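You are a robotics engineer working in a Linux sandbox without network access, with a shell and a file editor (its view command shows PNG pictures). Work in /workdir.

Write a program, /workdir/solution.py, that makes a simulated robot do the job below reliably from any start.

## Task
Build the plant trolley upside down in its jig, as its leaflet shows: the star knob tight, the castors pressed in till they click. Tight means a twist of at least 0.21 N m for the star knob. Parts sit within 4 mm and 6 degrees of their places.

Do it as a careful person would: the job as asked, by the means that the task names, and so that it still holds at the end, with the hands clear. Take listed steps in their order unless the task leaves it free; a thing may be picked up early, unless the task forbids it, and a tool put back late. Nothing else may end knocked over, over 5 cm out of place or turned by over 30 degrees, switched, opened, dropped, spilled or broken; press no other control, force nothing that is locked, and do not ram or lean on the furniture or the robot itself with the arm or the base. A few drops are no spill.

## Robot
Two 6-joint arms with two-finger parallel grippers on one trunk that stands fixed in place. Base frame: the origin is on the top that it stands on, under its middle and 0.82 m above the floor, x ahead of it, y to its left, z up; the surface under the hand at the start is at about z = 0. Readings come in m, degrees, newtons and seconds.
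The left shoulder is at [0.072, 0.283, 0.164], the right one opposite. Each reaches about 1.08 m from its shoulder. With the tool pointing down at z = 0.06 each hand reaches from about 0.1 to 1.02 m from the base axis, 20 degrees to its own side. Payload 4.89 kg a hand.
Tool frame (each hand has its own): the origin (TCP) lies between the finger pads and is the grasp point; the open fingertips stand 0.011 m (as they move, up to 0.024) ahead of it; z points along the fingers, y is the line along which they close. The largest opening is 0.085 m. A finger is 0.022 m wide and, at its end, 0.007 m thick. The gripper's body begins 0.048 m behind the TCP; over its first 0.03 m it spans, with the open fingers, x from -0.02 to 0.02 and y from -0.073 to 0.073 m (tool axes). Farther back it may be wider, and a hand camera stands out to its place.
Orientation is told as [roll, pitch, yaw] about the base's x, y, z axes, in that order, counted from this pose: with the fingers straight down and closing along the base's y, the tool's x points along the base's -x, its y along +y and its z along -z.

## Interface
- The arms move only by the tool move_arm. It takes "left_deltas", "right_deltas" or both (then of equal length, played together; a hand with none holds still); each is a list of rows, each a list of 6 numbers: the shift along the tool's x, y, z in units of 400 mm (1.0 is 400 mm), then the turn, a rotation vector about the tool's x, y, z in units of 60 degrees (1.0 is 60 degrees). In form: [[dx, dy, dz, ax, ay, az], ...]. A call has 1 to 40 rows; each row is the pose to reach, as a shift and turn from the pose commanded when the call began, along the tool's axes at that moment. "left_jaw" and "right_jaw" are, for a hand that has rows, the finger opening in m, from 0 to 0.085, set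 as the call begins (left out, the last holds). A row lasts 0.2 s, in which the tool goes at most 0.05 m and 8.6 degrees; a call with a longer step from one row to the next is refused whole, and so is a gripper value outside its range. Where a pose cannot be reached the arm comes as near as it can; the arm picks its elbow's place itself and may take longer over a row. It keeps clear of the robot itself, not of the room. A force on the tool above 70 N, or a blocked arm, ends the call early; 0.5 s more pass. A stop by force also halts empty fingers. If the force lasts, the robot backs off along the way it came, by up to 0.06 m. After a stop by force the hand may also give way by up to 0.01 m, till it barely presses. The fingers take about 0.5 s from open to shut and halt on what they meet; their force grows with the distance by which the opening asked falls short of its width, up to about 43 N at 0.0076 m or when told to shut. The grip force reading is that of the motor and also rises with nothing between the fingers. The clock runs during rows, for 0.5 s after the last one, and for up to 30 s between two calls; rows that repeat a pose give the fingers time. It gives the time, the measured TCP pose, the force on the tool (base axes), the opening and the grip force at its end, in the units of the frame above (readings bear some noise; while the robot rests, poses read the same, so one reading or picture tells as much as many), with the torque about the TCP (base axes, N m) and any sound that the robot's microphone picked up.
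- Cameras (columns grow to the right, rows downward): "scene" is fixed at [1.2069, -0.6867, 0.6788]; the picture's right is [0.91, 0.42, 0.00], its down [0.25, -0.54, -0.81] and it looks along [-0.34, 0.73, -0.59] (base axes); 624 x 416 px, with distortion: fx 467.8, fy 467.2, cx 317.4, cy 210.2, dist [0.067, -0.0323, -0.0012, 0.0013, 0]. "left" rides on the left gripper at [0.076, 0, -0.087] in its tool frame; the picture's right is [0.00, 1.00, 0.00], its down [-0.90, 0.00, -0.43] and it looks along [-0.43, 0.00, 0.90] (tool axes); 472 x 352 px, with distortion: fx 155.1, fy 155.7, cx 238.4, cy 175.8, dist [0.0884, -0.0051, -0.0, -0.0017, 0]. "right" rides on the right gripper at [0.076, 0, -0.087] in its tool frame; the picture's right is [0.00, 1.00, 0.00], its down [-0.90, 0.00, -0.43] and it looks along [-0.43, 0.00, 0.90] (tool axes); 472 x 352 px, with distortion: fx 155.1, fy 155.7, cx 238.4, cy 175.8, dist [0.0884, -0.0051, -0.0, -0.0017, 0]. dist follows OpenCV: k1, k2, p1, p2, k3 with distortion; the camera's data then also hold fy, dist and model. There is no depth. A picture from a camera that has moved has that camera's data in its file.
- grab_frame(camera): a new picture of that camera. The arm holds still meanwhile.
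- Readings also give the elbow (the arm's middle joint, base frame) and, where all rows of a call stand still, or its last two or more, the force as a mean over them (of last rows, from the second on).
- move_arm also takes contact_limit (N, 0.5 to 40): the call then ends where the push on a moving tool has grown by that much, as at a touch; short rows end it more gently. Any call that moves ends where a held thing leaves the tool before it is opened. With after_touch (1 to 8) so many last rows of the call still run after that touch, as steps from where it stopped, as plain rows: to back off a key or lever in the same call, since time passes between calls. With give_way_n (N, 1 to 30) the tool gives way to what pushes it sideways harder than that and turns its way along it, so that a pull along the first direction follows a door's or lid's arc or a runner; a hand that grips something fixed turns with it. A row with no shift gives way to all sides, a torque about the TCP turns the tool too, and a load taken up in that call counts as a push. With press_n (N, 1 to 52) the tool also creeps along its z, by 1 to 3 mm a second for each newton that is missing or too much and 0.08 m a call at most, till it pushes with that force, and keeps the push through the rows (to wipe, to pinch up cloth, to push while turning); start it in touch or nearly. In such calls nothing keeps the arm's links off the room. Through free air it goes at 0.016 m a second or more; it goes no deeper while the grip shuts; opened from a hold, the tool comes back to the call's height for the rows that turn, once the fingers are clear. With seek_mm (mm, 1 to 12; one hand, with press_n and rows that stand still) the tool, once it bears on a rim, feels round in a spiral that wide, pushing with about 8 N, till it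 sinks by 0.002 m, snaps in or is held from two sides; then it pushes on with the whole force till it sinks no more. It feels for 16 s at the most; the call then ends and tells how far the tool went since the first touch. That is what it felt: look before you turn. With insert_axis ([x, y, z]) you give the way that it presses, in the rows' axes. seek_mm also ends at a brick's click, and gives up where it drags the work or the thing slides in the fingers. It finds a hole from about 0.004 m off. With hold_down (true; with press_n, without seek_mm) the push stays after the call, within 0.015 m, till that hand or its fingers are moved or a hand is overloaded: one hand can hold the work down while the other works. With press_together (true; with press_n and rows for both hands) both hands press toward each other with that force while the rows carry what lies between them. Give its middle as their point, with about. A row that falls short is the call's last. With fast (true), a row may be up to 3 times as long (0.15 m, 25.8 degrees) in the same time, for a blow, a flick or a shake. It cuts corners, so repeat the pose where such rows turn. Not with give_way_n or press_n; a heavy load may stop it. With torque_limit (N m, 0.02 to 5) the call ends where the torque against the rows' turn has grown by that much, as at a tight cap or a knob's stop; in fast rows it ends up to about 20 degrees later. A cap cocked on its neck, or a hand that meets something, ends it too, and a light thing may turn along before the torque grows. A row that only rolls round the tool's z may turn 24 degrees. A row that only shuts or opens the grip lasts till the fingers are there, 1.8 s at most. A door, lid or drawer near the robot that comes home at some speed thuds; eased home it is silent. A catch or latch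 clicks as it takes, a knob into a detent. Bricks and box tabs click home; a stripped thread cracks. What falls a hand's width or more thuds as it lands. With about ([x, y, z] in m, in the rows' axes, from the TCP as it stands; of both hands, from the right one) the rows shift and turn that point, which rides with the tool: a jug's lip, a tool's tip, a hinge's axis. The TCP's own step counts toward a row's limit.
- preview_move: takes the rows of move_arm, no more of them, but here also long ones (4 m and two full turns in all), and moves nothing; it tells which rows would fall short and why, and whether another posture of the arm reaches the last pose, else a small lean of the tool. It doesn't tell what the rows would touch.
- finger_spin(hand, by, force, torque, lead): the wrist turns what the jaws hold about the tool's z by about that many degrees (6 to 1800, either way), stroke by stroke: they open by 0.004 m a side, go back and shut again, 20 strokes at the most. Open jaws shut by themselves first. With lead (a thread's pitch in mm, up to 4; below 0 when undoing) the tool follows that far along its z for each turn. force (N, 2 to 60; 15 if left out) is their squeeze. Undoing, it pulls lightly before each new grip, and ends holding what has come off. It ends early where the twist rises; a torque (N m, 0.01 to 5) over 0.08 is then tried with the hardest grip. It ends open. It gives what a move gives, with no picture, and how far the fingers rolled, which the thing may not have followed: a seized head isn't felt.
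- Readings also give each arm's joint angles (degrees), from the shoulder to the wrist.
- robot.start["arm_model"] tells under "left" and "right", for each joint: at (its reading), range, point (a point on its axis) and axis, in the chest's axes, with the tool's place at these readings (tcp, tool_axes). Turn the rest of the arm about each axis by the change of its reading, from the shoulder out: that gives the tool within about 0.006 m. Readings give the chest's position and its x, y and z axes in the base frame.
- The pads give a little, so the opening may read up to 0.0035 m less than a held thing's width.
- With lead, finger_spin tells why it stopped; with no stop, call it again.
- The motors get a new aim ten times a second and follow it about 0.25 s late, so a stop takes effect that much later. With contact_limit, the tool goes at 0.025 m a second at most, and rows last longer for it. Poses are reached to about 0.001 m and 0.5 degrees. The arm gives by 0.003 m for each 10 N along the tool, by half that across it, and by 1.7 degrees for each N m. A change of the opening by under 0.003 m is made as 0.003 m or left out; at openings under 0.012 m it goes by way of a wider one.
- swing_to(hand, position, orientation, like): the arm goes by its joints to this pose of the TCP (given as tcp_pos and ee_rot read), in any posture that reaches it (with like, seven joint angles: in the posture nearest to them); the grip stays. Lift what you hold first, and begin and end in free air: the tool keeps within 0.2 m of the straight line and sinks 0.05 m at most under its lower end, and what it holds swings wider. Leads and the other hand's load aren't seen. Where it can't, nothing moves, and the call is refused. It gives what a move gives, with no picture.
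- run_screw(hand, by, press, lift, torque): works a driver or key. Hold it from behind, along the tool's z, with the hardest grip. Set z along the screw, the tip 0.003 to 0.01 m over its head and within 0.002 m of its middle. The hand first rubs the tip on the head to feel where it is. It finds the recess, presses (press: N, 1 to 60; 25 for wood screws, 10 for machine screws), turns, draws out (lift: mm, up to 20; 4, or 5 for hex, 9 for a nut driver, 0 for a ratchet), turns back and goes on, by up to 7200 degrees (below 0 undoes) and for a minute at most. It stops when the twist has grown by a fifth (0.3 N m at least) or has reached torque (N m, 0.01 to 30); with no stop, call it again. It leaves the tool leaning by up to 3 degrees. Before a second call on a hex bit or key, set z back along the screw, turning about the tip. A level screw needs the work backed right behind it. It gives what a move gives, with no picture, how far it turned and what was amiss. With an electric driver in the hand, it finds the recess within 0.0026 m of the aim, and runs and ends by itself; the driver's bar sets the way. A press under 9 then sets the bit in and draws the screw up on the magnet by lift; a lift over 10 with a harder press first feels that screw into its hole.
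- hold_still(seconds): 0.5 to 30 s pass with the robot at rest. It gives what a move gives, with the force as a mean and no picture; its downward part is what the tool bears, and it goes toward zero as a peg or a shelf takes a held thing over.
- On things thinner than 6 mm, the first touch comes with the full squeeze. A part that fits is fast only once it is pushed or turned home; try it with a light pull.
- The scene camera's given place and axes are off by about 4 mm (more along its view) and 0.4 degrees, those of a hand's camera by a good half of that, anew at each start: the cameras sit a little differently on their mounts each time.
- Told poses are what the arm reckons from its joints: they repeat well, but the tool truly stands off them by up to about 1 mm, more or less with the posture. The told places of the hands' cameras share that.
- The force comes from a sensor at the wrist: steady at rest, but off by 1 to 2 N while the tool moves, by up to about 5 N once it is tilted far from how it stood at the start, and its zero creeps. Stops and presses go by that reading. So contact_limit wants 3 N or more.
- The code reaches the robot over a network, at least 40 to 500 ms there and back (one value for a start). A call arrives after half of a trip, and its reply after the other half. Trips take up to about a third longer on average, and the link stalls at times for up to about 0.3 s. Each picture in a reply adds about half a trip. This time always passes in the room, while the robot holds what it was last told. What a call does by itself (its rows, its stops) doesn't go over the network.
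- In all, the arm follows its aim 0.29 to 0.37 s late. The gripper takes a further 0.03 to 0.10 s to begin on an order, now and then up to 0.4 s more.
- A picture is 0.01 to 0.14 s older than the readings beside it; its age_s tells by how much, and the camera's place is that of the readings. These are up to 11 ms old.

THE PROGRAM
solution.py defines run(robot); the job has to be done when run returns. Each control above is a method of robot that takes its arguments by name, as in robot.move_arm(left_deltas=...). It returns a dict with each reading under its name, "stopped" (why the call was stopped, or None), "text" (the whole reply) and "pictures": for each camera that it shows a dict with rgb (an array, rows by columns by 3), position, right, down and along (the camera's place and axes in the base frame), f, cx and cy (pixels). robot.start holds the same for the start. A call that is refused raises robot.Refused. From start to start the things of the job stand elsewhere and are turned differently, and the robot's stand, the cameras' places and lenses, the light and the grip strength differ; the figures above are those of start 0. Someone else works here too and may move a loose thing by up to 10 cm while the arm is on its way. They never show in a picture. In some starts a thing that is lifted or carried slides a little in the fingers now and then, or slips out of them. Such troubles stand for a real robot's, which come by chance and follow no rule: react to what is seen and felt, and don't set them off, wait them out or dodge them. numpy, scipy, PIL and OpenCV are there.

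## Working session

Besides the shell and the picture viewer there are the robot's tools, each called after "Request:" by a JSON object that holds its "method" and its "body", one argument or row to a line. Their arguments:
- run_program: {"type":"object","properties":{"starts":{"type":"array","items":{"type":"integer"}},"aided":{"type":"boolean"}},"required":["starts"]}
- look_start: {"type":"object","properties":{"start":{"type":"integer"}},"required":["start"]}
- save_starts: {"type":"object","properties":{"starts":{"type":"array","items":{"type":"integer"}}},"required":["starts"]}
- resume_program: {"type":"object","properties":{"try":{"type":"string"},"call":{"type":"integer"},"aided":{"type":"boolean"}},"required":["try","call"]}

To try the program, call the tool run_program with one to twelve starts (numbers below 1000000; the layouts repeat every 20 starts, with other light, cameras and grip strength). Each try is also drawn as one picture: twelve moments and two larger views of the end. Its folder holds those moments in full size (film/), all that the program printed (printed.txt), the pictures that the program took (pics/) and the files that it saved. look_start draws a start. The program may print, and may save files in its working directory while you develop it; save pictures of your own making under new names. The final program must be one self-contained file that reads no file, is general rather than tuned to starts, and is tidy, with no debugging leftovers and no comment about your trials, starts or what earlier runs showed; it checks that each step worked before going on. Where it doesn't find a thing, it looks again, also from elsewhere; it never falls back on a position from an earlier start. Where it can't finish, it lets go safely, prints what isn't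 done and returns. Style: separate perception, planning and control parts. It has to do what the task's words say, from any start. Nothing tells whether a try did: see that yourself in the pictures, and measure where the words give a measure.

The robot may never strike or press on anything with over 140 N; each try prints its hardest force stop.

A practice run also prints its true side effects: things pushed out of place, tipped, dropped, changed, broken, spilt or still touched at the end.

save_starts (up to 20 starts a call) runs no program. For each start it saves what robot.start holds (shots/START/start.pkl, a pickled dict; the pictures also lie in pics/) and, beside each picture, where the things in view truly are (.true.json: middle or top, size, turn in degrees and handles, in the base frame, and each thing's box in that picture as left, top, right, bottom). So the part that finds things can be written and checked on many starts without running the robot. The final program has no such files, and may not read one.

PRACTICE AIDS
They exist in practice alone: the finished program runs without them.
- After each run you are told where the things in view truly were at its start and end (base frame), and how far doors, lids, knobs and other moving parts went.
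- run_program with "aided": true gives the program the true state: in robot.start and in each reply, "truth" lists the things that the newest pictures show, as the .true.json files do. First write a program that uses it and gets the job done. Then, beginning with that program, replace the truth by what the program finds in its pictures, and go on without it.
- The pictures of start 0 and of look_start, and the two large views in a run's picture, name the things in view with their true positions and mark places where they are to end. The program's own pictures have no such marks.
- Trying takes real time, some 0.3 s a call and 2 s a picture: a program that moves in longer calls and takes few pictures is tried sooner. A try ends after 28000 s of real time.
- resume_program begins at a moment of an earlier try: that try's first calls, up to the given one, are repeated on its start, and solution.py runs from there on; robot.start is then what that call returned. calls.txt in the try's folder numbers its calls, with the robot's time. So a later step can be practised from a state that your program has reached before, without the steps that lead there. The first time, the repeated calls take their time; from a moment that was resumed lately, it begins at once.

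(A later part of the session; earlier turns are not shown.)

Request:
{"method": "run_program", "body": {
  "starts": [147,148,149,150,151,152],
  "aided": true
}}

```text
start 147: the program ran to its end; ended at 1368 s after 528 calls; force stops 0; side effects: tr castor2 on the floor; picture: runs/028_start147/film.png
truly, at the start (base frame, m): cross beam middle [0.855, -0.125, 0.024], turned 180.0 degrees; wide washer middle [0.95, 0.2, 0.026], turned 90.0 degrees; end guard middle [0.926, -0.295, 0.021], turned 180.0 degrees; castor socket middle [0.955, 0.305, 0.027], turned 90.0 degrees; end guard middle [0.93, -0.204, 0.021], turned 90.0 degrees; castor socket middle [0.955, 0.365, 0.027], turned 90.0 degrees; end guard middle [0.82, -0.299, 0.021], turned -90.0 degrees; castor socket middle [0.955, 0.425, 0.027], turned 90.0 degrees; end guard middle [0.816, -0.207, 0.021], turned 180.0 degrees; castor socket middle [0.955, 0.485, 0.027], turned 90.0 degrees; star knob middle [0.76, 0.2, 0.023], turned 90.0 degrees; twin castor middle [0.755, 0.354, 0.049], turned 90.0 degrees; twin castor middle [0.755, 0.469, 0.049], turned 90.0 degrees; twin castor middle [0.84, 0.354, 0.049], turned 90.0 degrees; twin castor middle [0.84, 0.469, 0.049], turned 90.0 degrees; trolley leaflet middle [0.569, 0.101, 0.133], turned 90.0 degrees
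truly, at the end (base frame, m): cross beam middle [0.855, 0.091, 0.024], turned 180.0 degrees; wide washer middle [0.855, 0.091, 0.037], turned 68.0 degrees; end guard middle [0.854, -0.029, 0.03], turned -90.0 degrees; castor socket middle [0.971, 0.091, 0.032], turned 75.0 degrees; end guard middle [0.735, 0.091, 0.03], turned 180.0 degrees; castor socket middle [0.855, -0.025, 0.032], turned 73.0 degrees; end guard middle [0.856, 0.21, 0.03], turned 90.0 degrees; castor socket middle [0.856, 0.206, 0.032], turned 73.0 degrees; end guard middle [0.975, 0.09, 0.03], turned 0.0 degrees; castor socket middle [0.739, 0.092, 0.032], turned 54.0 degrees; star knob middle [0.855, 0.09, 0.049], turned 63.0 degrees; twin castor middle [0.726, 0.091, 0.059], turned 179.0 degrees; twin castor middle [0.958, 0.091, 0.059], turned 179.0 degrees; twin castor middle [0.856, 0.22, 0.059], turned 90.0 degrees; shelf pin middle [0.667, -0.415, 0.005], turned 31.0 degrees; shelf pin middle [0.679, -0.432, 0.005], turned -68.0 degrees
truly, parts that move: island left top drawer slides from 0 (shut) to 351 (open) mm: 0 at the start, 0 to 0 on the way, 0 at the end; island right top drawer slides from 0 (shut) to 351 (open) mm: 0 at the start, 0 to 0 on the way, 0 at the end

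[403 944] tumbled castor at [976.6 335.8  25.1] -> [981.9 359.5  67.5] yaw 82 tilt 144 match 0.00 true-est [-129.7 -142.9    9.5] dyaw 8 dtilt -144
[403 944] study castor [874.6 332.7  25.1]
[410 969] tumbled castor at [832.6 326.7  37. ] -> [797.1 322.   82.8] yaw -119 tilt 105 match 0.00 true-est [  61.5 -111.2   -7.7] dyaw -151 dtilt -105
[410 969] study castor [886.7   2.7  25.1]
[417 996] tumbled castor at [889.7  -9.3  25.1] -> [902.4 -43.6  39.5] yaw -50 tilt 50 match 0.00 true-est [ 39.5 143.9  20.3] dyaw -131 dtilt -50
[417 996] study castor [886.7  56.7  25.1]
[424 1026] tumbled castor at [886.7  53.7  25.1] -> [891.   41.   43.9] yaw 82 tilt 17 match 0.00 true-est [64.2 41.3 -1.1] dyaw 97 dtilt -17
[448 1085] study castor [889.6 128.7  25.1]
[455 1103] tumbled castor at [889.6 128.7  25.1] -> [940.  117.5  78. ] yaw -76 tilt 70 match 0.00 true-est [  6.8 -13.7 -11.5] dyaw -105 dtilt -70
[455 1103] study castor [886.6 173.7  25.1]
[462 1137] tumbled castor at [886.6 179.7  25.1] -> [854.  203.   52.6] yaw -43 tilt 60 match 0.00 true-est [ -1.4  11.  -11. ] dyaw 133 dtilt -60
[462 1137] study castor [949.6 200.7  25.1]
[469 1172] tumbled castor at [949.6 200.7  25.1] -> [919.  209.7  65.1] yaw -102 tilt 145 match 0.00 true-est [-57.4  14.8  11.1] dyaw -168 dtilt -145
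[469 1172] study castor [ 619.7 -111.4   25.1]
[475 1204] tumbled castor at [ 619.7 -105.4   25.1] -> [610.4 -50.5  47.1] yaw 154 tilt 95 match 0.15 true-est [133.  147.6  15.4] dyaw 25 dtilt -95
[499 1250] study castor [958.6 131.7  49. ]
[506 1268] tumbled castor at [889.6 128.7  25.1] -> [877.7 122.3  37.9] yaw 35 tilt 15 match 0.00 true-est [ 72.3 -40.7   7.1] dyaw 144 dtilt -15
[506 1268] study castor [904.7  56.7  25.1]
[513 1302] tumbled castor at [886.7  53.7  25.1] -> [903.   34.8  69.1] yaw -2 tilt 139 match 0.00 true-est [52.7 53.   8.1] dyaw -179 dtilt -139
[513 1302] study castor [772.5 437.7  25.1]
[520 1335] tumbled castor at [781.5 419.7  25.1] -> [784.5 401.6  29.4] yaw 34 tilt 36 match 0.00 true-est [  61.2 -196.1   24.1] dyaw 56 dtilt -36
[520 1335] study castor [850.5 419.7  37. ]
[527 1357] tumbled castor at [856.5 434.7  25.1] -> [864.7 429.5  34.6] yaw 96 tilt 26 match 0.00 true-est [  -2.1 -220.    10.4] dyaw -6 dtilt -26
[527 1357] searched castor False [854.2  34.6 137.1] yaw 90 tilt 0 true-est [103.7  43.1 -91.2] dyaw 89 dtilt -0 [([0.958, 0.091, 0.059], 179.0, 0)]
Giving up: the castor was not found.
Not done: 1 x castor.
[528 1368] real 2198 s, cpu 338 s

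start 148: the program ran to its end; ended at 1557 s after 522 calls; force stops 0; side effects: none; picture: runs/028_start148/film.png
truly, at the start (base frame, m): cross beam middle [0.855, -0.125, 0.024], turned 180.0 degrees; wide washer middle [0.95, 0.2, 0.026], turned 90.0 degrees; end guard middle [0.926, -0.295, 0.021], turned 180.0 degrees; castor socket middle [0.955, 0.305, 0.027], turned 90.0 degrees; end guard middle [0.93, -0.204, 0.021], turned 90.0 degrees; castor socket middle [0.955, 0.365, 0.027], turned 90.0 degrees; end guard middle [0.82, -0.299, 0.021], turned -90.0 degrees; castor socket middle [0.955, 0.425, 0.027], turned 90.0 degrees; end guard middle [0.816, -0.207, 0.021], turned 180.0 degrees; castor socket middle [0.955, 0.485, 0.027], turned 90.0 degrees; star knob middle [0.76, 0.2, 0.023], turned 90.0 degrees; twin castor middle [0.755, 0.354, 0.049], turned 90.0 degrees; twin castor middle [0.755, 0.469, 0.049], turned 90.0 degrees; twin castor middle [0.84, 0.354, 0.049], turned 90.0 degrees; twin castor middle [0.84, 0.469, 0.049], turned 90.0 degrees; trolley leaflet middle [0.579, 0.045, 0.133], turned 90.0 degrees
truly, at the end (base frame, m): cross beam middle [0.855, 0.09, 0.024], turned -180.0 degrees; wide washer middle [0.856, 0.091, 0.037], turned 73.0 degrees; end guard middle [0.856, -0.03, 0.03], turned -89.0 degrees; castor socket middle [0.972, 0.091, 0.032], turned 73.0 degrees; end guard middle [0.736, 0.09, 0.03], turned -180.0 degrees; castor socket middle [0.856, -0.026, 0.032], turned 73.0 degrees; end guard middle [0.856, 0.21, 0.03], turned 90.0 degrees; castor socket middle [0.856, 0.206, 0.032], turned 76.0 degrees; end guard middle [0.975, 0.091, 0.03], turned 0.0 degrees; castor socket middle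 [0.739, 0.09, 0.032], turned 59.0 degrees; star knob middle [0.856, 0.09, 0.049], turned 77.0 degrees; twin castor middle [0.755, 0.354, 0.049], turned 90.0 degrees; twin castor middle [0.958, 0.09, 0.059], turned -179.0 degrees; twin castor middle [0.84, 0.354, 0.049], turned 90.0 degrees; twin castor middle [0.786, 0.679, 0.013], turned -13.0 degrees; shelf pin middle [0.667, -0.415, 0.005], turned 31.0 degrees
truly, parts that move: island left top drawer slides from 0 (shut) to 351 (open) mm: 0 at the start, 0 to 0 on the way, 0 at the end; island right top drawer slides from 0 (shut) to 351 (open) mm: 0 at the start, 0 to 0 on the way, 0 at the end
tumbled castor at [880.8 364.8  25.1] -> [863.4 356.5  58.3] yaw 16 tilt 180 match 0.00 true-est [-36.2  -6.1   3.8] dyaw 74 dtilt -178
[396 1117] study castor [796.8 364.8  25.1]
[403 1148] tumbled castor at [799.8 364.8  25.1] -> [811.5 382.2  24.5] yaw -157 tilt 100 match 0.00 true-est [ 38.3 -16.4  13.7] dyaw -113 dtilt -98
[403 1148] study castor [862.8 457.8  25.1]
[410 1178] tumbled castor at [865.8 451.8  25.1] -> [872.2 429.5  56.8] yaw -117 tilt 59 match 0.00 true-est [-30.5 -57.3  -4.1] dyaw -153 dtilt -57
[410 1178] study castor [718.8 439.9  25.1]
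[417 1208] tumbled castor at [784.8 436.8  37. ] -> [780.1 455.8  39. ] yaw -4 tilt 93 match 0.00 true-est [ -38.3 -114.2    5.2] dyaw 94 dtilt -91
[441 1269] study castor [784.8 454.8  25.1]
[448 1290] tumbled castor at [781.8 442.9  25.1] -> [777.9 405.6  36.9] yaw -35 tilt 107 match 0.00 true-est [-34.7 -40.    3.4] dyaw 125 dtilt -105
[448 1290] study castor [889.6 208.8  25.1]
[455 1319] tumbled castor at [889.6 205.8  25.1] -> [941.8 202.1  44.9] yaw -136 tilt 81 match 0.00 true-est [ 18.7 -97.2  25. ] dyaw -43 dtilt -81
[455 1319] study castor [982.8 355.7  25.1]
[462 1351] tumbled castor at [976.7 325.7  25.1] -> [981.9 339.5  68.5] yaw -149 tilt 138 match 0.00 true-est [-141.1   22.    -2.5] dyaw -121 dtilt -136
[462 1351] study castor [979.8 451.7  25.1]
[469 1379] tumbled castor at [976.8 430.7  25.1] -> [994.8 386.2  88.9] yaw 91 tilt 139 match 0.00 true-est [-154.5  -33.6  -21.3] dyaw -1 dtilt -137
[493 1437] study castor [979.9 502.7  25.1]
[500 1458] tumbled castor at [976.9 478.7  25.1] -> [994.  467.   61.1] yaw 112 tilt 111 match 0.00 true-est [-151.9 -105.6    4.9] dyaw -22 dtilt -109
[500 1458] study castor [916.8 466.7  25.1]
[507 1483] tumbled castor at [868.8 451.8  25.1] -> [873.4 419.1  28. ] yaw -17 tilt 82 match 0.00 true-est [-36.5 -50.7   9.5] dyaw 107 dtilt -80
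[507 1483] study castor [964.7 286.7  49. ]
[514 1512] tumbled castor at [976.7 316.7  25.1] -> [978.4 326.1  55.4] yaw 53 tilt 79 match 0.00 true-est [-143.5   13.4    4.1] dyaw 37 dtilt -77
[514 1512] study castor [922.7 286.7  25.1]
[521 1540] tumbled castor at [883.8 358.8  25.1] -> [869.1 336.6  22.4] yaw 7 tilt 94 match 0.00 true-est [-34.8   4.2  14.7] dyaw 83 dtilt -92
[521 1540] searched castor False [843.  421.5 137. ] yaw 89 tilt 2 true-est [  -3.2  -81.1 -100.7] dyaw 1 dtilt 0 [([0.84, 0.354, 0.049], 90.0, 2)]
Giving up: the castor was not found.
Not done: 3 x castor.
[522 1557] real 2374 s, cpu 353 s

start 149: the program ran to its end; ended at 1237 s after 483 calls; force stops 0; side effects: tr castor1 on the floor; picture: runs/028_start149/film.png
truly, at the start (base frame, m): cross beam middle [0.855, -0.125, 0.024], turned 180.0 degrees; wide washer middle [0.95, 0.2, 0.026], turned 90.0 degrees; end guard middle [0.926, -0.295, 0.021], turned 180.0 degrees; castor socket middle [0.955, 0.305, 0.027], turned 90.0 degrees; end guard middle [0.93, -0.204, 0.021], turned 90.0 degrees; castor socket middle [0.955, 0.365, 0.027], turned 90.0 degrees; end guard middle [0.82, -0.299, 0.021], turned -90.0 degrees; castor socket middle [0.955, 0.425, 0.027], turned 90.0 degrees; end guard middle [0.816, -0.207, 0.021], turned 180.0 degrees; castor socket middle [0.955, 0.485, 0.027], turned 90.0 degrees; star knob middle [0.76, 0.2, 0.023], turned 90.0 degrees; twin castor middle [0.755, 0.354, 0.049], turned 90.0 degrees; twin castor middle [0.755, 0.469, 0.049], turned 90.0 degrees; twin castor middle [0.84, 0.354, 0.049], turned 90.0 degrees; twin castor middle [0.84, 0.469, 0.049], turned 90.0 degrees; battery pack middle [0.396, 0.485, 0.027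], turned -178.0 degrees
truly, at the end (base frame, m): cross beam middle [0.854, 0.089, 0.024], turned 179.0 degrees; wide washer middle [0.854, 0.089, 0.037], turned 75.0 degrees; end guard middle [0.853, -0.03, 0.03], turned -90.0 degrees; castor socket middle [0.853, -0.027, 0.032], turned 74.0 degrees; end guard middle [0.734, 0.09, 0.03], turned 179.0 degrees; castor socket middle [0.97, 0.087, 0.032], turned 78.0 degrees; end guard middle [0.855, 0.209, 0.03], turned 90.0 degrees; castor socket middle [0.855, 0.205, 0.032], turned 71.0 degrees; end guard middle [0.974, 0.087, 0.03], turned -1.0 degrees; castor socket middle [0.738, 0.09, 0.032], turned 58.0 degrees; star knob middle [0.854, 0.09, 0.049], turned 129.0 degrees; twin castor middle [0.755, 0.354, 0.049], turned 90.0 degrees; twin castor middle [1.816, 0.285, -0.796], turned -114.0 degrees; twin castor middle [0.84, 0.353, 0.049], turned 90.0 degrees; twin castor middle [0.84, 0.468, 0.049], turned 90.0 degrees; shelf pin middle [0.667, -0.415, 0.005], turned 31.0 degrees
truly, parts that move: island left top drawer slides from 0 (shut) to 351 (open) mm: 0 at the start, 0 to 0 on the way, 0 at the end; island right top drawer slides from 0 (shut) to 351 (open) mm: 0 at the start, 0 to 0 on the way, 0 at the end
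.5  25. ]
[357 839] tumbled castor at [797.  362.5  25. ] -> [784.5 343.9  29.2] yaw 16 tilt 45 match 0.00 true-est [41.1 -2.6 17.8] dyaw 74 dtilt -43
[357 839] study castor [875.  356.5  25. ]
[364 867] tumbled castor at [875.  362.5  25. ] -> [848.1 331.3  57.3] yaw 114 tilt 59 match 0.00 true-est [-7.6  3.4 -4.6] dyaw -24 dtilt -57
[364 867] study castor [886.9 125.5  25. ]
[371 895] tumbled castor at [886.9 128.5  25. ] -> [895.4 137.6  50.8] yaw 95 tilt 74 match 0.00 true-est [-57.9 199.3   7.3] dyaw -5 dtilt -72
[371 895] study castor [971.  296.5  25. ]
[378 924] tumbled castor at [974.  326.5  25. ] -> [978.  341.1  48.8] yaw -1 tilt 89 match 0.00 true-est [-141.8   -0.9   13.2] dyaw 91 dtilt -87
[402 973] study castor [883.9 176.5  25. ]
[409 991] tumbled castor at [886.9 182.5  25. ] -> [887.  173.5  30.8] yaw -95 tilt 26 match 0.00 true-est [-48.8 186.5   1. ] dyaw -175 dtilt -24
[409 991] study castor [971.  338.5  25. ]
[416 1018] tumbled castor at [968.  344.5  25. ] -> [966.9 331.9  72.4] yaw 93 tilt 153 match 0.00 true-est [-123.5   14.5   -6.3] dyaw -3 dtilt -151
[416 1018] study castor [949.9 200.5  25. ]
[423 1043] tumbled castor at [949.9 200.5  25. ] -> [890.9 170.7  34. ] yaw -4 tilt 66 match 0.00 true-est [-58.6 171.4   2. ] dyaw 94 dtilt -64
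[423 1043] study castor [839.  416.5  37. ]
[430 1071] tumbled castor at [857.  416.5  25. ] -> [864.4 383.7  71.9] yaw 155 tilt 106 match 0.00 true-est [-16.8 -21.3  -8.7] dyaw -65 dtilt -104
[454 1121] study castor [958.9 128.5  49. ]
[461 1140] tumbled castor at [886.9 125.5  25. ] -> [838.3 127.6  51.7] yaw -9 tilt 30 match 0.00 true-est [-16.3 226.3  -7.6] dyaw 99 dtilt -28
[461 1140] study castor [767.  428.5  25. ]
[468 1170] tumbled castor at [773.  437.5  25. ] -> [789.4 420.6  36.8] yaw -123 tilt 110 match 0.00 true-est [-36.7 -48.7   7.4] dyaw -147 dtilt -108
[468 1170] study castor [857.  416.5  25. ]
[475 1196] tumbled castor at [857.  416.5  25. ] -> [852.8 429.   63.9] yaw 132 tilt 67 match 0.00 true-est [-10.1  21.5  -9. ] dyaw -42 dtilt -65
[475 1196] study castor [983.  449.5  25. ]
[482 1223] tumbled castor at [968.  458.5  25. ] -> [965.9 453.4  77.4] yaw -176 tilt 155 match 0.00 true-est [-118.5   12.7  -11.4] dyaw -94 dtilt -153
[482 1223] searched castor False [850.7 191.6 136. ] yaw -119 tilt 31 true-est [  -2.9  165.5 -103.5] dyaw -151 dtilt -29 [([0.84, 0.353, 0.049], 90.0, 2)]
Giving up: the castor was not found.
Not done: 4 x castor.
[483 1237] real 1943 s, cpu 322 s

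start 150: the program ran to its end; ended at 1574 s after 645 calls; force stops 0; side effects: none; picture: runs/028_start150/film.png
truly, at the start (base frame, m): cross beam middle [0.855, -0.125, 0.024], turned -180.0 degrees; wide washer middle [0.95, 0.2, 0.026], turned 90.0 degrees; end guard middle [0.926, -0.295, 0.021], turned 180.0 degrees; castor socket middle [0.955, 0.305, 0.027], turned 90.0 degrees; end guard middle [0.93, -0.203, 0.021], turned 90.0 degrees; castor socket middle [0.955, 0.365, 0.027], turned 90.0 degrees; end guard middle [0.82, -0.299, 0.021], turned -90.0 degrees; castor socket middle [0.955, 0.425, 0.027], turned 90.0 degrees; end guard middle [0.816, -0.207, 0.021], turned 180.0 degrees; castor socket middle [0.955, 0.485, 0.027], turned 90.0 degrees; star knob middle [0.76, 0.2, 0.023], turned 90.0 degrees; twin castor middle [0.755, 0.354, 0.049], turned 90.0 degrees; twin castor middle [0.755, 0.469, 0.049], turned 90.0 degrees; twin castor middle [0.84, 0.354, 0.049], turned 90.0 degrees; twin castor middle [0.84, 0.469, 0.049], turned 90.0 degrees; trolley leaflet middle [0.574, 0.075, 0.133], turned 90.0 degrees
truly, at the end (base frame, m): cross beam middle [0.856, 0.09, 0.024], turned -180.0 degrees; wide washer middle [0.855, 0.09, 0.037], turned 68.0 degrees; end guard middle [0.856, -0.03, 0.03], turned -90.0 degrees; castor socket middle [0.972, 0.091, 0.032], turned 74.0 degrees; end guard middle [0.736, 0.089, 0.03], turned -180.0 degrees; castor socket middle [0.856, -0.026, 0.032], turned 72.0 degrees; end guard middle [0.855, 0.209, 0.03], turned 90.0 degrees; end guard middle [0.975, 0.091, 0.03], turned 1.0 degrees; castor socket middle [0.74, 0.089, 0.032], turned 60.0 degrees; star knob middle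 [0.856, 0.09, 0.049], turned 55.0 degrees; twin castor middle [0.727, 0.089, 0.059], turned -179.0 degrees; twin castor middle [0.959, 0.09, 0.059], turned -179.0 degrees; twin castor middle [0.856, -0.013, 0.059], turned 90.0 degrees; twin castor middle [0.855, 0.219, 0.059], turned 90.0 degrees; shelf pin middle [0.667, -0.415, 0.005], turned 31.0 degrees; shelf pin middle [0.68, -0.432, 0.005], turned -68.0 degrees
truly, parts that move: island left top drawer slides from 0 (shut) to 351 (open) mm: 0 at the start, 0 to 0 on the way, 0 at the end; island right top drawer slides from 0 (shut) to 351 (open) mm: 0 at the start, 0 to 0 on the way, 0 at the end
study castor [749.7 -39.4  35.2]
[476 1225] tumbled castor at [754.8 -29.2  25.1] -> [738.9 -51.2  22.1] yaw 132 tilt 93 match 0.57 true-est [-0.1  0.  -1.3] dyaw 14 dtilt -3
[476 1225] searched castor True [738.9 -51.2  22.1] yaw 132 tilt 93 true-est [-0.1  0.  -1.3] dyaw 14 dtilt -3 [([0.744, -0.038, 0.033], 146.0, 90)]
[476 1225] == plan castor right [738.9 -51.2  22.1] yaw 132 tilt 93 cost 19.3 pinch 40 lean 4 -> stop [743.2 -50.6  20.5] yaw -120 tilt 90 18s
[478 1252] sight castor True 0.48 moved [0.9 1.6 0. ] 1.5 true-est [-0.7 -1.7 -1.3] dyaw 13 dtilt -3
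[486 1262] held castor  nom 0.61 best 0.61 shift [0. 0. 0.] turn [0. 0. 0.] true-est [-0.2 -1.3 -1. ] dyaw -58 dtilt -1
[490 1268] study castor [750.2 -39.5  34.6]
[496 1281] tumbled castor at [754.8 -29.2  25.1] -> [739.9 -50.4  20.8] yaw 145 tilt 91 match 0.57 true-est [ 0.4 -0.4 -0.6] dyaw 3 dtilt -1
[496 1281] searched castor True [739.9 -50.4  20.8] yaw 145 tilt 91 true-est [ 0.4 -0.4 -0.6] dyaw 3 dtilt -1 [([0.745, -0.038, 0.033], 148.0, 90)]
[496 1281] == plan castor left [739.9 -50.4  20.8] yaw 145 tilt 91 cost 14.3 plain lean 58 -> seat [971.3  90.3  45. ] yaw -179 tilt 0 0s
[499 1299] sight castor False 0.34 moved [0. 0. 0.] 0.0 true-est [ 0.4 -0.4 -0.6] dyaw 3 dtilt -1
Trying again: the castor is not where it was.
[500 1300] study castor [744.6 -37.6  33.6]
[507 1315] tumbled castor at [754.8 -29.2  25.1] -> [740.2 -50.7  21.3] yaw 144 tilt 91 match 0.58 true-est [ 0.3 -0.3 -0.9] dyaw 4 dtilt -1
[507 1315] searched castor True [740.2 -50.7  21.3] yaw 144 tilt 91 true-est [ 0.3 -0.3 -0.9] dyaw 4 dtilt -1 [([0.745, -0.038, 0.033], 148.0, 90)]
[507 1315] == plan castor left [740.2 -50.7  21.3] yaw 144 tilt 91 cost 23.2 plain lean 59 -> seat [971.3  90.3  45. ] yaw -179 tilt 0 0s
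[510 1333] sight castor True 0.43 moved [-1.8 -4.3  0. ] 3.1 true-est [ 2.8  3.8 -0.9] dyaw 1 dtilt -1
[587 1452] INJECT drop castor [848.5 141.9 136.8] yaw 90 tilt 1
Trying again: the castor slipped out.
[594 1463] study castor [853.7 174.8  25.1]
[601 1479] tumbled castor at [853.7 168.8  49. ] -> [854.9 149.4  51.6] yaw 87 tilt 48 match 0.76 true-est [-0.2  0.   0.5] dyaw 0 dtilt -0
[601 1479] searched castor True [854.9 149.4  51.6] yaw 87 tilt 48 true-est [-0.2  0.   0.5] dyaw 0 dtilt -0 [([0.856, 0.168, 0.051], 87.0, 48)]
[601 1479] == plan castor left [854.9 149.4  51.6] yaw 87 tilt 48 cost 12.1 plain lean 15 -> stop [854.1 -25.7  45. ] yaw -45 tilt 0 0s
The trolley is built.
[645 1574] real 2662 s, cpu 514 s

start 151: the program ran to its end; ended at 1428 s after 613 calls; force stops 0; side effects: none; picture: runs/028_start151/film.png
truly, at the start (base frame, m): cross beam middle [0.855, -0.125, 0.024], turned -180.0 degrees; wide washer middle [0.95, 0.2, 0.026], turned 90.0 degrees; end guard middle [0.926, -0.295, 0.021], turned 180.0 degrees; castor socket middle [0.955, 0.305, 0.027], turned 90.0 degrees; end guard middle [0.93, -0.203, 0.021], turned 90.0 degrees; castor socket middle [0.955, 0.365, 0.027], turned 90.0 degrees; end guard middle [0.82, -0.299, 0.021], turned -90.0 degrees; castor socket middle [0.955, 0.425, 0.027], turned 90.0 degrees; end guard middle [0.816, -0.207, 0.021], turned 180.0 degrees; castor socket middle [0.955, 0.485, 0.027], turned 90.0 degrees; star knob middle [0.76, 0.2, 0.023], turned 90.0 degrees; twin castor middle [0.755, 0.354, 0.049], turned 90.0 degrees; twin castor middle [0.755, 0.469, 0.049], turned 90.0 degrees; twin castor middle [0.84, 0.354, 0.049], turned 90.0 degrees; twin castor middle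 [0.84, 0.469, 0.049], turned 90.0 degrees; trolley leaflet middle [0.582, 0.074, 0.133], turned 92.0 degrees
truly, at the end (base frame, m): cross beam middle [0.855, 0.09, 0.024], turned 180.0 degrees; wide washer middle [0.855, 0.09, 0.037], turned 72.0 degrees; end guard middle [0.855, -0.03, 0.03], turned -90.0 degrees; castor socket middle [0.971, 0.089, 0.032], turned 74.0 degrees; end guard middle [0.736, 0.09, 0.03], turned -180.0 degrees; castor socket middle [0.855, -0.026, 0.032], turned 72.0 degrees; end guard middle [0.856, 0.21, 0.03], turned 90.0 degrees; castor socket middle [0.856, 0.206, 0.032], turned 70.0 degrees; end guard middle [0.975, 0.09, 0.03], turned 0.0 degrees; castor socket middle [0.739, 0.09, 0.032], turned 49.0 degrees; star knob middle [0.855, 0.09, 0.049], turned 66.0 degrees; twin castor middle [0.726, 0.09, 0.059], turned -180.0 degrees; twin castor middle [0.958, 0.089, 0.059], turned -179.0 degrees; twin castor middle [0.855, -0.013, 0.059], turned 90.0 degrees; twin castor middle [0.856, 0.219, 0.059], turned 90.0 degrees; shelf pin middle [0.667, -0.415, 0.005], turned 31.0 degrees
truly, parts that move: island left top drawer slides from 0 (shut) to 351 (open) mm: 0 at the start, 0 to 0 on the way, 0 at the end; island right top drawer slides from 0 (shut) to 351 (open) mm: 0 at the start, 0 to 0 on the way, 0 at the end
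aw 45 dtilt -84
[420 992] study castor [793.9 367.2  25.1]
[427 1018] tumbled castor at [793.9 370.2  25.1] -> [811.2 363.1  20.5] yaw -119 tilt 80 match 0.00 true-est [ 43.6 -13.2  14.6] dyaw -165 dtilt -77
[427 1018] study castor [884.  490.1  25.1]
[434 1045] tumbled castor at [881.  493.1  37. ] -> [853.6 500.4  31.4] yaw 41 tilt 90 match 0.78 true-est [-0.3  0.  -0.2] dyaw 0 dtilt 0
[434 1045] searched castor True [853.6 500.4  31.4] yaw 41 tilt 90 true-est [-0.3  0.  -0.2] dyaw 0 dtilt 0 [([0.872, 0.499, 0.031], 41.0, 90)]
[434 1045] == plan castor left [853.6 500.4  31.4] yaw 41 tilt 90 cost 21.2 pinch 40 lean 1 -> stop [731.7 241.   31. ] yaw 30 tilt 90 13s
[448 1088] study castor [750.4 236.5  31.4]
[454 1100] tumbled castor at [760.8 226.2  25.1] -> [731.8 239.3  30.7] yaw 33 tilt 89 match 0.79 true-est [-0.1  0.4 -0.1] dyaw -2 dtilt 1
[454 1100] searched castor True [731.8 239.3  30.7] yaw 33 tilt 89 true-est [-0.1  0.4 -0.1] dyaw -2 dtilt 1 [([0.75, 0.236, 0.031], 31.0, 90)]
[454 1100] == plan castor left [731.8 239.3  30.7] yaw 33 tilt 89 cost 16.3 pinch 40 lean 29 -> stop [738.5  89.1  45. ] yaw 0 tilt 0 23s
[465 1150] sight socket False 0.00 moved [0. 0. 0.] 0.0 true-est [ 0.5  1.9 -0. ] dyaw 0 dtilt -0
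[498 1197] sight castor True 0.55 moved [-3.2 -0.1  0. ] 1.2 true-est [-0.5  0.7  0.8] dyaw 11 dtilt 1
[505 1208] INJECT drop castor [746.3 324.9  78.7] yaw 77 tilt 2
Trying again: the castor slipped out.
[513 1220] study castor [751.9 352.2  25.1]
[520 1234] tumbled castor at [751.9 352.2  49. ] -> [747.  328.8  50.2] yaw 77 tilt 53 match 0.66 true-est [0.  0.2 1.5] dyaw -0 dtilt -2
[520 1234] searched castor True [747.  328.8  50.2] yaw 77 tilt 53 true-est [0.  0.2 1.5] dyaw -0 dtilt -2 [([0.751, 0.347, 0.049], 77.0, 51)]
[550 1299] sight castor True 0.58 moved [ 1.1 -0.2  0. ] -5.5 true-est [ 0.9 -0.2  0.8] dyaw -11 dtilt 1
[557 1312] INJECT drop castor [853.9  27.8 105.4] yaw 90 tilt 0
Trying again: the castor slipped out.
[564 1323] study castor [865.6  37.1  25.1]
[571 1338] tumbled castor at [859.6  40.1  49. ] -> [844.3  19.7  50.7] yaw 53 tilt 49 match 0.76 true-est [ 0.3 -0.4 -0.4] dyaw -1 dtilt 2
[571 1338] searched castor True [844.3  19.7  50.7] yaw 53 tilt 49 true-est [ 0.3 -0.4 -0.4] dyaw -1 dtilt 2 [([0.856, 0.034, 0.049], 52.0, 51)]
[571 1338] == plan castor right [844.3  19.7  50.7] yaw 53 tilt 49 cost 13.3 pinch 38 lean 11 -> stop [853.7 -25.9  45. ] yaw 75 tilt 0 11s
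The trolley is built.
[613 1428] real 2439 s, cpu 353 s

start 152: the program ran to its end; ended at 1286 s after 491 calls; force stops 0; side effects: none; picture: runs/028_start152/film.png
truly, at the start (base frame, m): cross beam middle [0.855, -0.125, 0.024], turned -180.0 degrees; wide washer middle [0.95, 0.2, 0.026], turned 90.0 degrees; end guard middle [0.926, -0.295, 0.021], turned 180.0 degrees; castor socket middle [0.955, 0.305, 0.027], turned 90.0 degrees; end guard middle [0.93, -0.203, 0.021], turned 90.0 degrees; castor socket middle [0.955, 0.365, 0.027], turned 90.0 degrees; end guard middle [0.82, -0.299, 0.021], turned -90.0 degrees; castor socket middle [0.955, 0.425, 0.027], turned 90.0 degrees; end guard middle [0.816, -0.207, 0.021], turned 180.0 degrees; castor socket middle [0.955, 0.485, 0.027], turned 90.0 degrees; star knob middle [0.76, 0.2, 0.023], turned 90.0 degrees; twin castor middle [0.755, 0.354, 0.049], turned 90.0 degrees; twin castor middle [0.755, 0.469, 0.049], turned 90.0 degrees; twin castor middle [0.84, 0.354, 0.049], turned 90.0 degrees; twin castor middle [0.84, 0.469, 0.049], turned 90.0 degrees; trolley leaflet middle [0.581, 0.069, 0.133], turned 90.0 degrees
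truly, at the end (base frame, m): cross beam middle [0.855, 0.09, 0.024], turned -180.0 degrees; wide washer middle [0.855, 0.09, 0.037], turned 69.0 degrees; end guard middle [0.856, -0.03, 0.03], turned -90.0 degrees; castor socket middle [0.971, 0.091, 0.032], turned 73.0 degrees; end guard middle [0.735, 0.089, 0.03], turned -180.0 degrees; castor socket middle [0.856, -0.027, 0.032], turned 74.0 degrees; end guard middle [0.854, 0.21, 0.03], turned 91.0 degrees; castor socket middle [0.854, 0.206, 0.032], turned 74.0 degrees; end guard middle [0.974, 0.091, 0.03], turned 1.0 degrees; castor socket middle [0.739, 0.089, 0.032], turned 57.0 degrees; star knob middle [0.855, 0.09, 0.049], turned 66.0 degrees; twin castor middle [0.726, 0.089, 0.059], turned -180.0 degrees; twin castor middle [0.958, 0.09, 0.059], turned -179.0 degrees; twin castor middle [0.856, -0.013, 0.059], turned 90.0 degrees; twin castor middle [0.854, 0.219, 0.059], turned 92.0 degrees; shelf pin middle [0.667, -0.415, 0.005], turned 31.0 degrees
truly, parts that move: island left top drawer slides from 0 (shut) to 351 (open) mm: 0 at the start, 0 to 0 on the way, 0 at the end; island right top drawer slides from 0 (shut) to 351 (open) mm: 0 at the start, 0 to 0 on the way, 0 at the end
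-> [786.8 -49.1  30. ] yaw -119 tilt 0 match 0.94 true-est [ 0.1 -0.7  0. ] dyaw 0 dtilt 0
[161 549] searched end guard True [786.8 -49.1  30. ] yaw -119 tilt 0 true-est [ 0.1 -0.7  0. ] dyaw 0 dtilt 0 [([0.785, -0.053, 0.021], -119.0, 0)]
[329 869] INJECT drop castor [848.4 317.  136.8] yaw 90 tilt 1
Trying again: the castor slipped out.
[336 881] study castor [790.9 264.8  25. ]
[343 899] tumbled castor at [790.9 261.8  25. ] -> [809.8 276.2  26.7] yaw -158 tilt 49 match 0.74 true-est [ 0.1 -0.4 -0.4] dyaw 3 dtilt 2
[343 899] searched castor True [809.8 276.2  26.7] yaw -158 tilt 49 true-est [ 0.1 -0.4 -0.4] dyaw 3 dtilt 2 [([0.793, 0.268, 0.025], -155.0, 51)]
[376 982] INJECT drop castor [708.1 140.3 108.9] yaw -133 tilt 1
Trying again: the castor slipped out.
[384 1000] study castor [692.   96.7  25. ]
[391 1017] tumbled castor at [692.   93.7  25. ] -> [657.7  91.6  13.5] yaw 53 tilt 54 match 0.75 true-est [11.8  7.4  5.7] dyaw 137 dtilt 14
[391 1017] searched castor True [657.7  91.6  13.5] yaw 53 tilt 54 true-est [11.8  7.4  5.7] dyaw 137 dtilt 14 [([0.686, 0.103, 0.027], -170.0, 68)]
[391 1017] == plan castor right [657.7  91.6  13.5] yaw 53 tilt 54 cost 15.8 pinch 40 lean 6 -> stop [739.3  89.8  45. ] yaw -150 tilt 0 20s
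[394 1054] sight castor True 0.62 moved [0.1 0.7 0. ] -0.6 true-est [11.7  6.9  4.7] dyaw 137 dtilt 13
Trying again: the fingers missed the castor.
[399 1063] study castor [674.3  96.1  21.3]
[405 1075] tumbled castor at [692.   93.7  25. ] -> [696.5 116.3  25.1] yaw -171 tilt 69 match 0.72 true-est [ 0.7 -0.2  0.9] dyaw 0 dtilt -0
[405 1075] searched castor True [696.5 116.3  25.1] yaw -171 tilt 69 true-est [ 0.7 -0.2  0.9] dyaw 0 dtilt -0 [([0.685, 0.102, 0.025], -171.0, 69)]
[405 1075] == plan castor left [696.5 116.3  25.1] yaw -171 tilt 69 cost 33.8 pinch 40 lean 27 -> stop [731.9 215.7  31. ] yaw -60 tilt 90 14s
[421 1132] study castor [750.3 211.2  30.4]
[427 1144] tumbled castor at [763.9 216.8  25. ] -> [732.  215.6  31. ] yaw -58 tilt 90 match 0.84 true-est [-0.2 -0.4 -0.1] dyaw 2 dtilt 0
[427 1144] searched castor True [732.  215.6  31. ] yaw -58 tilt 90 true-est [-0.2 -0.4 -0.1] dyaw 2 dtilt 0 [([0.75, 0.211, 0.031], -56.0, 90)]
[427 1144] == plan castor left [732.  215.6  31. ] yaw -58 tilt 90 cost 17.0 pinch 40 lean 30 -> stop [739.3  89.8  45. ] yaw 150 tilt 0 19s
[438 1196] sight socket False 0.00 moved [0. 0. 0.] 0.0 true-est [-0.3  0.2 -0. ] dyaw 0 dtilt -0
The trolley is built.
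[491 1286] real 2165 s, cpu 261 s
```

```bash
cd /workdir; for s in 147 148 149 150 151 152; do echo "== $s"; grep -n -E "INJECT|slipped out|searched" runs/028_start$s/log.txt | cut -c1-170; done; echo; grep -h finger_spin runs/028_start*/trace.txt | sed -E "s/\{.*\}//; s/F \[.*j7//" | cut -c1-170
```

```text
== 147
132:[340 810] INJECT drop castor [715.3 218.1  97.6] yaw -57 tilt 1
133:[342 813] setback: the castor slipped out
136:[354 840] searched castor True [742.1 206.1  29.1] yaw -80 tilt 55 true-est [-0.3  0.  -0.9] dyaw -0 dtilt -4 [([0.745, 0.188, 0.025], -80.0, 51)]
151:[389 918] INJECT drop castor [854.1  34.2 137.1] yaw 90 tilt 0
154:[391 921] setback: the castor slipped out
179:[527 1357] searched castor False [854.2  34.6 137.1] yaw 90 tilt 0 true-est [103.7  43.1 -91.2] dyaw 89 dtilt -0 [([0.958, 0.091, 0.059], 179.0, 0)]
== 148
112:[291 830] INJECT drop castor [860.9 183.9 135.1] yaw -121 tilt 24
113:[293 834] setback: the castor slipped out
116:[306 867] searched castor True [789.6 186.6  30.7] yaw -93 tilt 89 true-est [ 1.1  0.  -0. ] dyaw -1 dtilt 1 [([0.777, 0.174, 0.031], -94.0, 90)]
124:[327 941] searched castor True [736.5  -3.4  31.1] yaw 2 tilt 90 true-est [-0.3  0.  -0.6] dyaw -3 dtilt -0 [([0.75, -0.016, 0.031], -1.0, 90)]
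147:[382 1086] INJECT drop castor [842.9 421.6 136.9] yaw 89 tilt 2
149:[384 1089] setback: the castor slipped out
174:[521 1540] searched castor False [843.  421.5 137. ] yaw 89 tilt 2 true-est [  -3.2  -81.1 -100.7] dyaw 1 dtilt 0 [([0.84, 0.354, 0.049], 90.0, 2)]
== 149
27:[83 186] setback: the star knob slipped out
30:[96 214] searched star knob True [764.2 132.   31.3] yaw -99 tilt 52 true-est [-1.1  0.1  0.4] dyaw 0 dtilt 3 [([0.772, 0.132, 0.026], 116.0, 55)]
35:[106 250] searched star knob True [780.2 159.4  32.4] yaw -135 tilt 46 true-est [-1.   0.9  0.2] dyaw 0 dtilt 4 [([0.783, 0.153, 0.026], -173.0, 50)]
134:[342 808] INJECT drop castor [850.8 191.7 134.9] yaw -119 tilt 31
136:[344 811] setback: the castor slipped out
161:[482 1223] searched castor False [850.7 191.6 136. ] yaw -119 tilt 31 true-est [  -2.9  165.5 -103.5] dyaw -151 dtilt -29 [([0.84, 0.353, 0.049], 90.0, 2)]
== 150
27:[112 274] searched star knob True [793.7 139.2  33. ] yaw 0 tilt 0 true-est [ 0.3 -0.4  0.5] dyaw 0 dtilt 0 [([0.794, 0.14, 0.023], 90.0, 0)]
126:[346 840] INJECT drop castor [877.7 108.7 135.6] yaw -167 tilt 7
128:[348 843] setback: the castor slipped out
131:[361 873] searched castor True [822.8 184.3  39.3] yaw -146 tilt 133 true-est [ 0.9 -0.2  0. ] dyaw -1 dtilt -0 [([0.808, 0.174, 0.04], -147.0, 133)]
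139:[382 941] searched castor True [757.  199.3  21.7] yaw 42 tilt 92 true-est [ 0.5  0.5 -1.1] dyaw -10 dtilt -2 [([0.753, 0.213, 0.033], 32.0, 90)]
147:[404 1009] searched castor True [740.9 -49.5  21.6] yaw 139 tilt 92 true-est [ 0.2 -0.6 -1. ] dyaw 8 dtilt -2 [([0.746, -0.037, 0.033], 147.0, 90)]
156:[424 1070] searched castor True [743.5 -52.   20.4] yaw -49 tilt 87 true-est [-0.2 -1.1 -1.2] dyaw 19 dtilt 3 [([0.752, -0.044, 0.033], -30.0, 90)]
164:[445 1128] searched castor True [741.6 -46.7  20.5] yaw 158 tilt 88 true-est [ 0.1 -0.6 -0.8] dyaw -9 dtilt 2 [([0.746, -0.035, 0.033], 149.0, 90)]
170:[456 1164] searched castor True [741.  -48.3  22.3] yaw 133 tilt 94 true-est [ 0.2 -0.1 -1.4] dyaw 16 dtilt -4 [([0.746, -0.035, 0.033], 149.0, 90)]
178:[476 1225] searched castor True [738.9 -51.2  22.1] yaw 132 tilt 93 true-est [-0.1  0.  -1.3] dyaw 14 dtilt -3 [([0.744, -0.038, 0.033], 146.0, 90)]
186:[496 1281] searched castor True [739.9 -50.4  20.8] yaw 145 tilt 91 true-est [ 0.4 -0.4 -0.6] dyaw 3 dtilt -1 [([0.745, -0.038, 0.033], 148.0, 90)]
192:[507 1315] searched castor True [740.2 -50.7  21.3] yaw 144 tilt 91 true-est [ 0.3 -0.3 -0.9] dyaw 4 dtilt -1 [([0.745, -0.038, 0.033], 148.0, 90)]
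227:[587 1452] INJECT drop castor [848.5 141.9 136.8] yaw 90 tilt 1
228:[589 1456] setback: the castor slipped out
231:[601 1479] searched castor True [854.9 149.4  51.6] yaw 87 tilt 48 true-est [-0.2  0.   0.5] dyaw 0 dtilt -0 [([0.856, 0.168, 0.051], 87.0, 48)]
== 151
78:[217 579] searched end guard True [854.1 -29.6  39. ] yaw -90 tilt 0 true-est [ 0.8 -0.7 -0. ] dyaw -0 dtilt 0 [([0.855, -0.034, 0.03], -90.0, 0)]
125:[318 740] INJECT drop castor [816.4 298.8 134.1] yaw -35 tilt 40
127:[320 743] setback: the castor slipped out
130:[332 770] searched castor True [809.8 318.8  30.9] yaw 54 tilt 90 true-est [-0.1 -0.3 -0. ] dyaw -2 dtilt 0 [([0.807, 0.337, 0.031], 52.0, 90)]
141:[354 842] searched castor True [766.5 247.4  30.7] yaw 174 tilt 89 true-est [-0.9  1.2 -0. ] dyaw 5 dtilt 1 [([0.751, 0.237, 0.031], 179.0, 90)]
164:[406 966] INJECT drop castor [846.7 352.2 137.1] yaw 90 tilt 1
165:[408 969] setback: the castor slipped out
172:[434 1045] searched castor True [853.6 500.4  31.4] yaw 41 tilt 90 true-est [-0.3  0.  -0.2] dyaw 0 dtilt 0 [([0.872, 0.499, 0.031], 41.0, 90)]
180:[454 1100] searched castor True [731.8 239.3  30.7] yaw 33 tilt 89 true-est [-0.1  0.4 -0.1] dyaw -2 dtilt 1 [([0.75, 0.236, 0.031], 31.0, 90)]
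202:[505 1208] INJECT drop castor [746.3 324.9  78.7] yaw 77 tilt 2
203:[507 1211] setback: the castor slipped out
206:[520 1234] searched castor True [747.  328.8  50.2] yaw 77 tilt 53 true-est [0.  0.2 1.5] dyaw -0 dtilt -2 [([0.751, 0.347, 0.049], 77.0, 51)]
221:[557 1312] INJECT drop castor [853.9  27.8 105.4] yaw 90 tilt 0
222:[559 1315] setback: the castor slipped out
225:[571 1338] searched castor True [844.3  19.7  50.7] yaw 53 tilt 49 true-est [ 0.3 -0.4 -0.4] dyaw -1 dtilt 2 [([0.856, 0.034, 0.049], 52.0, 51)]
== 152
56:[161 549] searched end guard True [786.8 -49.1  30. ] yaw -119 tilt 0 true-est [ 0.1 -0.7  0. ] dyaw 0 dtilt 0 [([0.785, -0.053, 0.021], -119.0, 0)]
128:[329 869] INJECT drop castor [848.4 317.  136.8] yaw 90 tilt 1
129:[331 872] setback: the castor slipped out
132:[343 899] searched castor True [809.8 276.2  26.7] yaw -158 tilt 49 true-est [ 0.1 -0.4 -0.4] dyaw 3 dtilt 2 [([0.793, 0.268, 0.025], -155.0, 51)]
148:[376 982] INJECT drop castor [708.1 140.3 108.9] yaw -133 tilt 1
149:[378 985] setback: the castor slipped out
152:[391 1017] searched castor True [657.7  91.6  13.5] yaw 53 tilt 54 true-est [11.8  7.4  5.7] dyaw 137 dtilt 14 [([0.686, 0.103, 0.027], -170.0, 68)]
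158:[405 1075] searched castor True [696.5 116.3  25.1] yaw -171 tilt 69 true-est [ 0.7 -0.2  0.9] dyaw 0 dtilt -0 [([0.685, 0.102, 0.025], -171.0, 69)]
166:[427 1144] searched castor True [732.  215.6  31. ] yaw -58 tilt 90 true-est [-0.2 -0.4 -0.1] dyaw 2 dtilt 0 [([0.75, 0.211, 0.031], -56.0, 90)]

88 283.2 finger_spin  [0.8554, 0.0909, 0.0772] [1.0, -0.1, -168.4]  -155.1 ['fingers rolled: 950.0', 'strokes: 6']
90 349.5 finger_spin  [0.8539, 0.0907, 0.0716] [0.5, -0.2, -168.1]  -154.7 ['fingers rolled: 900.0', 'strokes: 6']
92 388.2 finger_spin  [0.8543, 0.0908, 0.0714] [0.0, -0.6, -77.5]  -64.1 ['fingers rolled: 306.0', 'strokes: 4', 'stopped: the twist at the wrist rose to the torque asked
88 299.0 finger_spin  [0.855, 0.0895, 0.0764] [-0.3, 0.4, -165.1]  -151.4 ['fingers rolled: 960.0', 'strokes: 6']
90 365.2 finger_spin  [0.8551, 0.0893, 0.0697] [0.1, 0.3, -164.8]  -151.2 ['fingers rolled: 900.0', 'strokes: 6']
92 403.3 finger_spin  [0.8548, 0.0899, 0.0715] [0.0, 0.0, -64.9]  -51.3 ['fingers rolled: 305.0', 'strokes: 4', 'stopped: the twist at the wrist rose to the torque asked 
136 383.4 finger_spin  [0.854, 0.09, 0.0762] [0.2, 0.4, -169.0]  -155.4 ['fingers rolled: 1160.0', 'strokes: 7']
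138 449.5 finger_spin  [0.8535, 0.0893, 0.071] [0.3, 0.6, -168.7]  -155.1 ['fingers rolled: 900.0', 'strokes: 6']
140 474.5 finger_spin  [0.8545, 0.0889, 0.0717] [0.3, -0.3, -49.2]  -35.5 ['fingers rolled: 105.0', 'strokes: 3', 'stopped: the twist at the wrist rose to the torque aske
142 398.7 finger_spin  [0.8553, 0.0896, 0.075] [0.2, 0.5, -159.2]  -145.6 ['fingers rolled: 1150.0', 'strokes: 7']
144 463.1 finger_spin  [0.8548, 0.0903, 0.0703] [-0.1, -0.5, -169.0]  -155.5 ['fingers rolled: 910.0', 'strokes: 6']
146 489.1 finger_spin  [0.855, 0.09, 0.0715] [-0.3, 0.6, -51.1]  -37.5 ['fingers rolled: 103.0', 'strokes: 3', 'stopped: the twist at the wrist rose to the torque asked f
88 263.9 finger_spin  [0.8556, 0.0891, 0.0766] [-0.1, -0.5, -168.1]  -154.5 ['fingers rolled: 950.0', 'strokes: 6']
90 329.0 finger_spin  [0.8548, 0.0899, 0.0718] [-0.1, 0.3, -167.5]  -153.9 ['fingers rolled: 900.0', 'strokes: 6']
92 366.5 finger_spin  [0.8548, 0.0904, 0.0722] [0.3, -0.1, -75.2]  -61.6 ['fingers rolled: 303.0', 'strokes: 4', 'stopped: the twist at the wrist rose to the torque asked
89 293.8 finger_spin  [0.8543, 0.0905, 0.0765] [0.5, -0.2, -168.6]  -155.1 ['fingers rolled: 950.0', 'strokes: 6']
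91 361.7 finger_spin  [0.8552, 0.0907, 0.0713] [0.4, -0.1, -168.7]  -155.2 ['fingers rolled: 900.0', 'strokes: 6']
93 399.2 finger_spin  [0.8553, 0.0908, 0.0707] [-0.6, -0.6, -79.9]  -66.7 ['fingers rolled: 304.0', 'strokes: 4', 'stopped: the twist at the wrist rose to the torque aske
```

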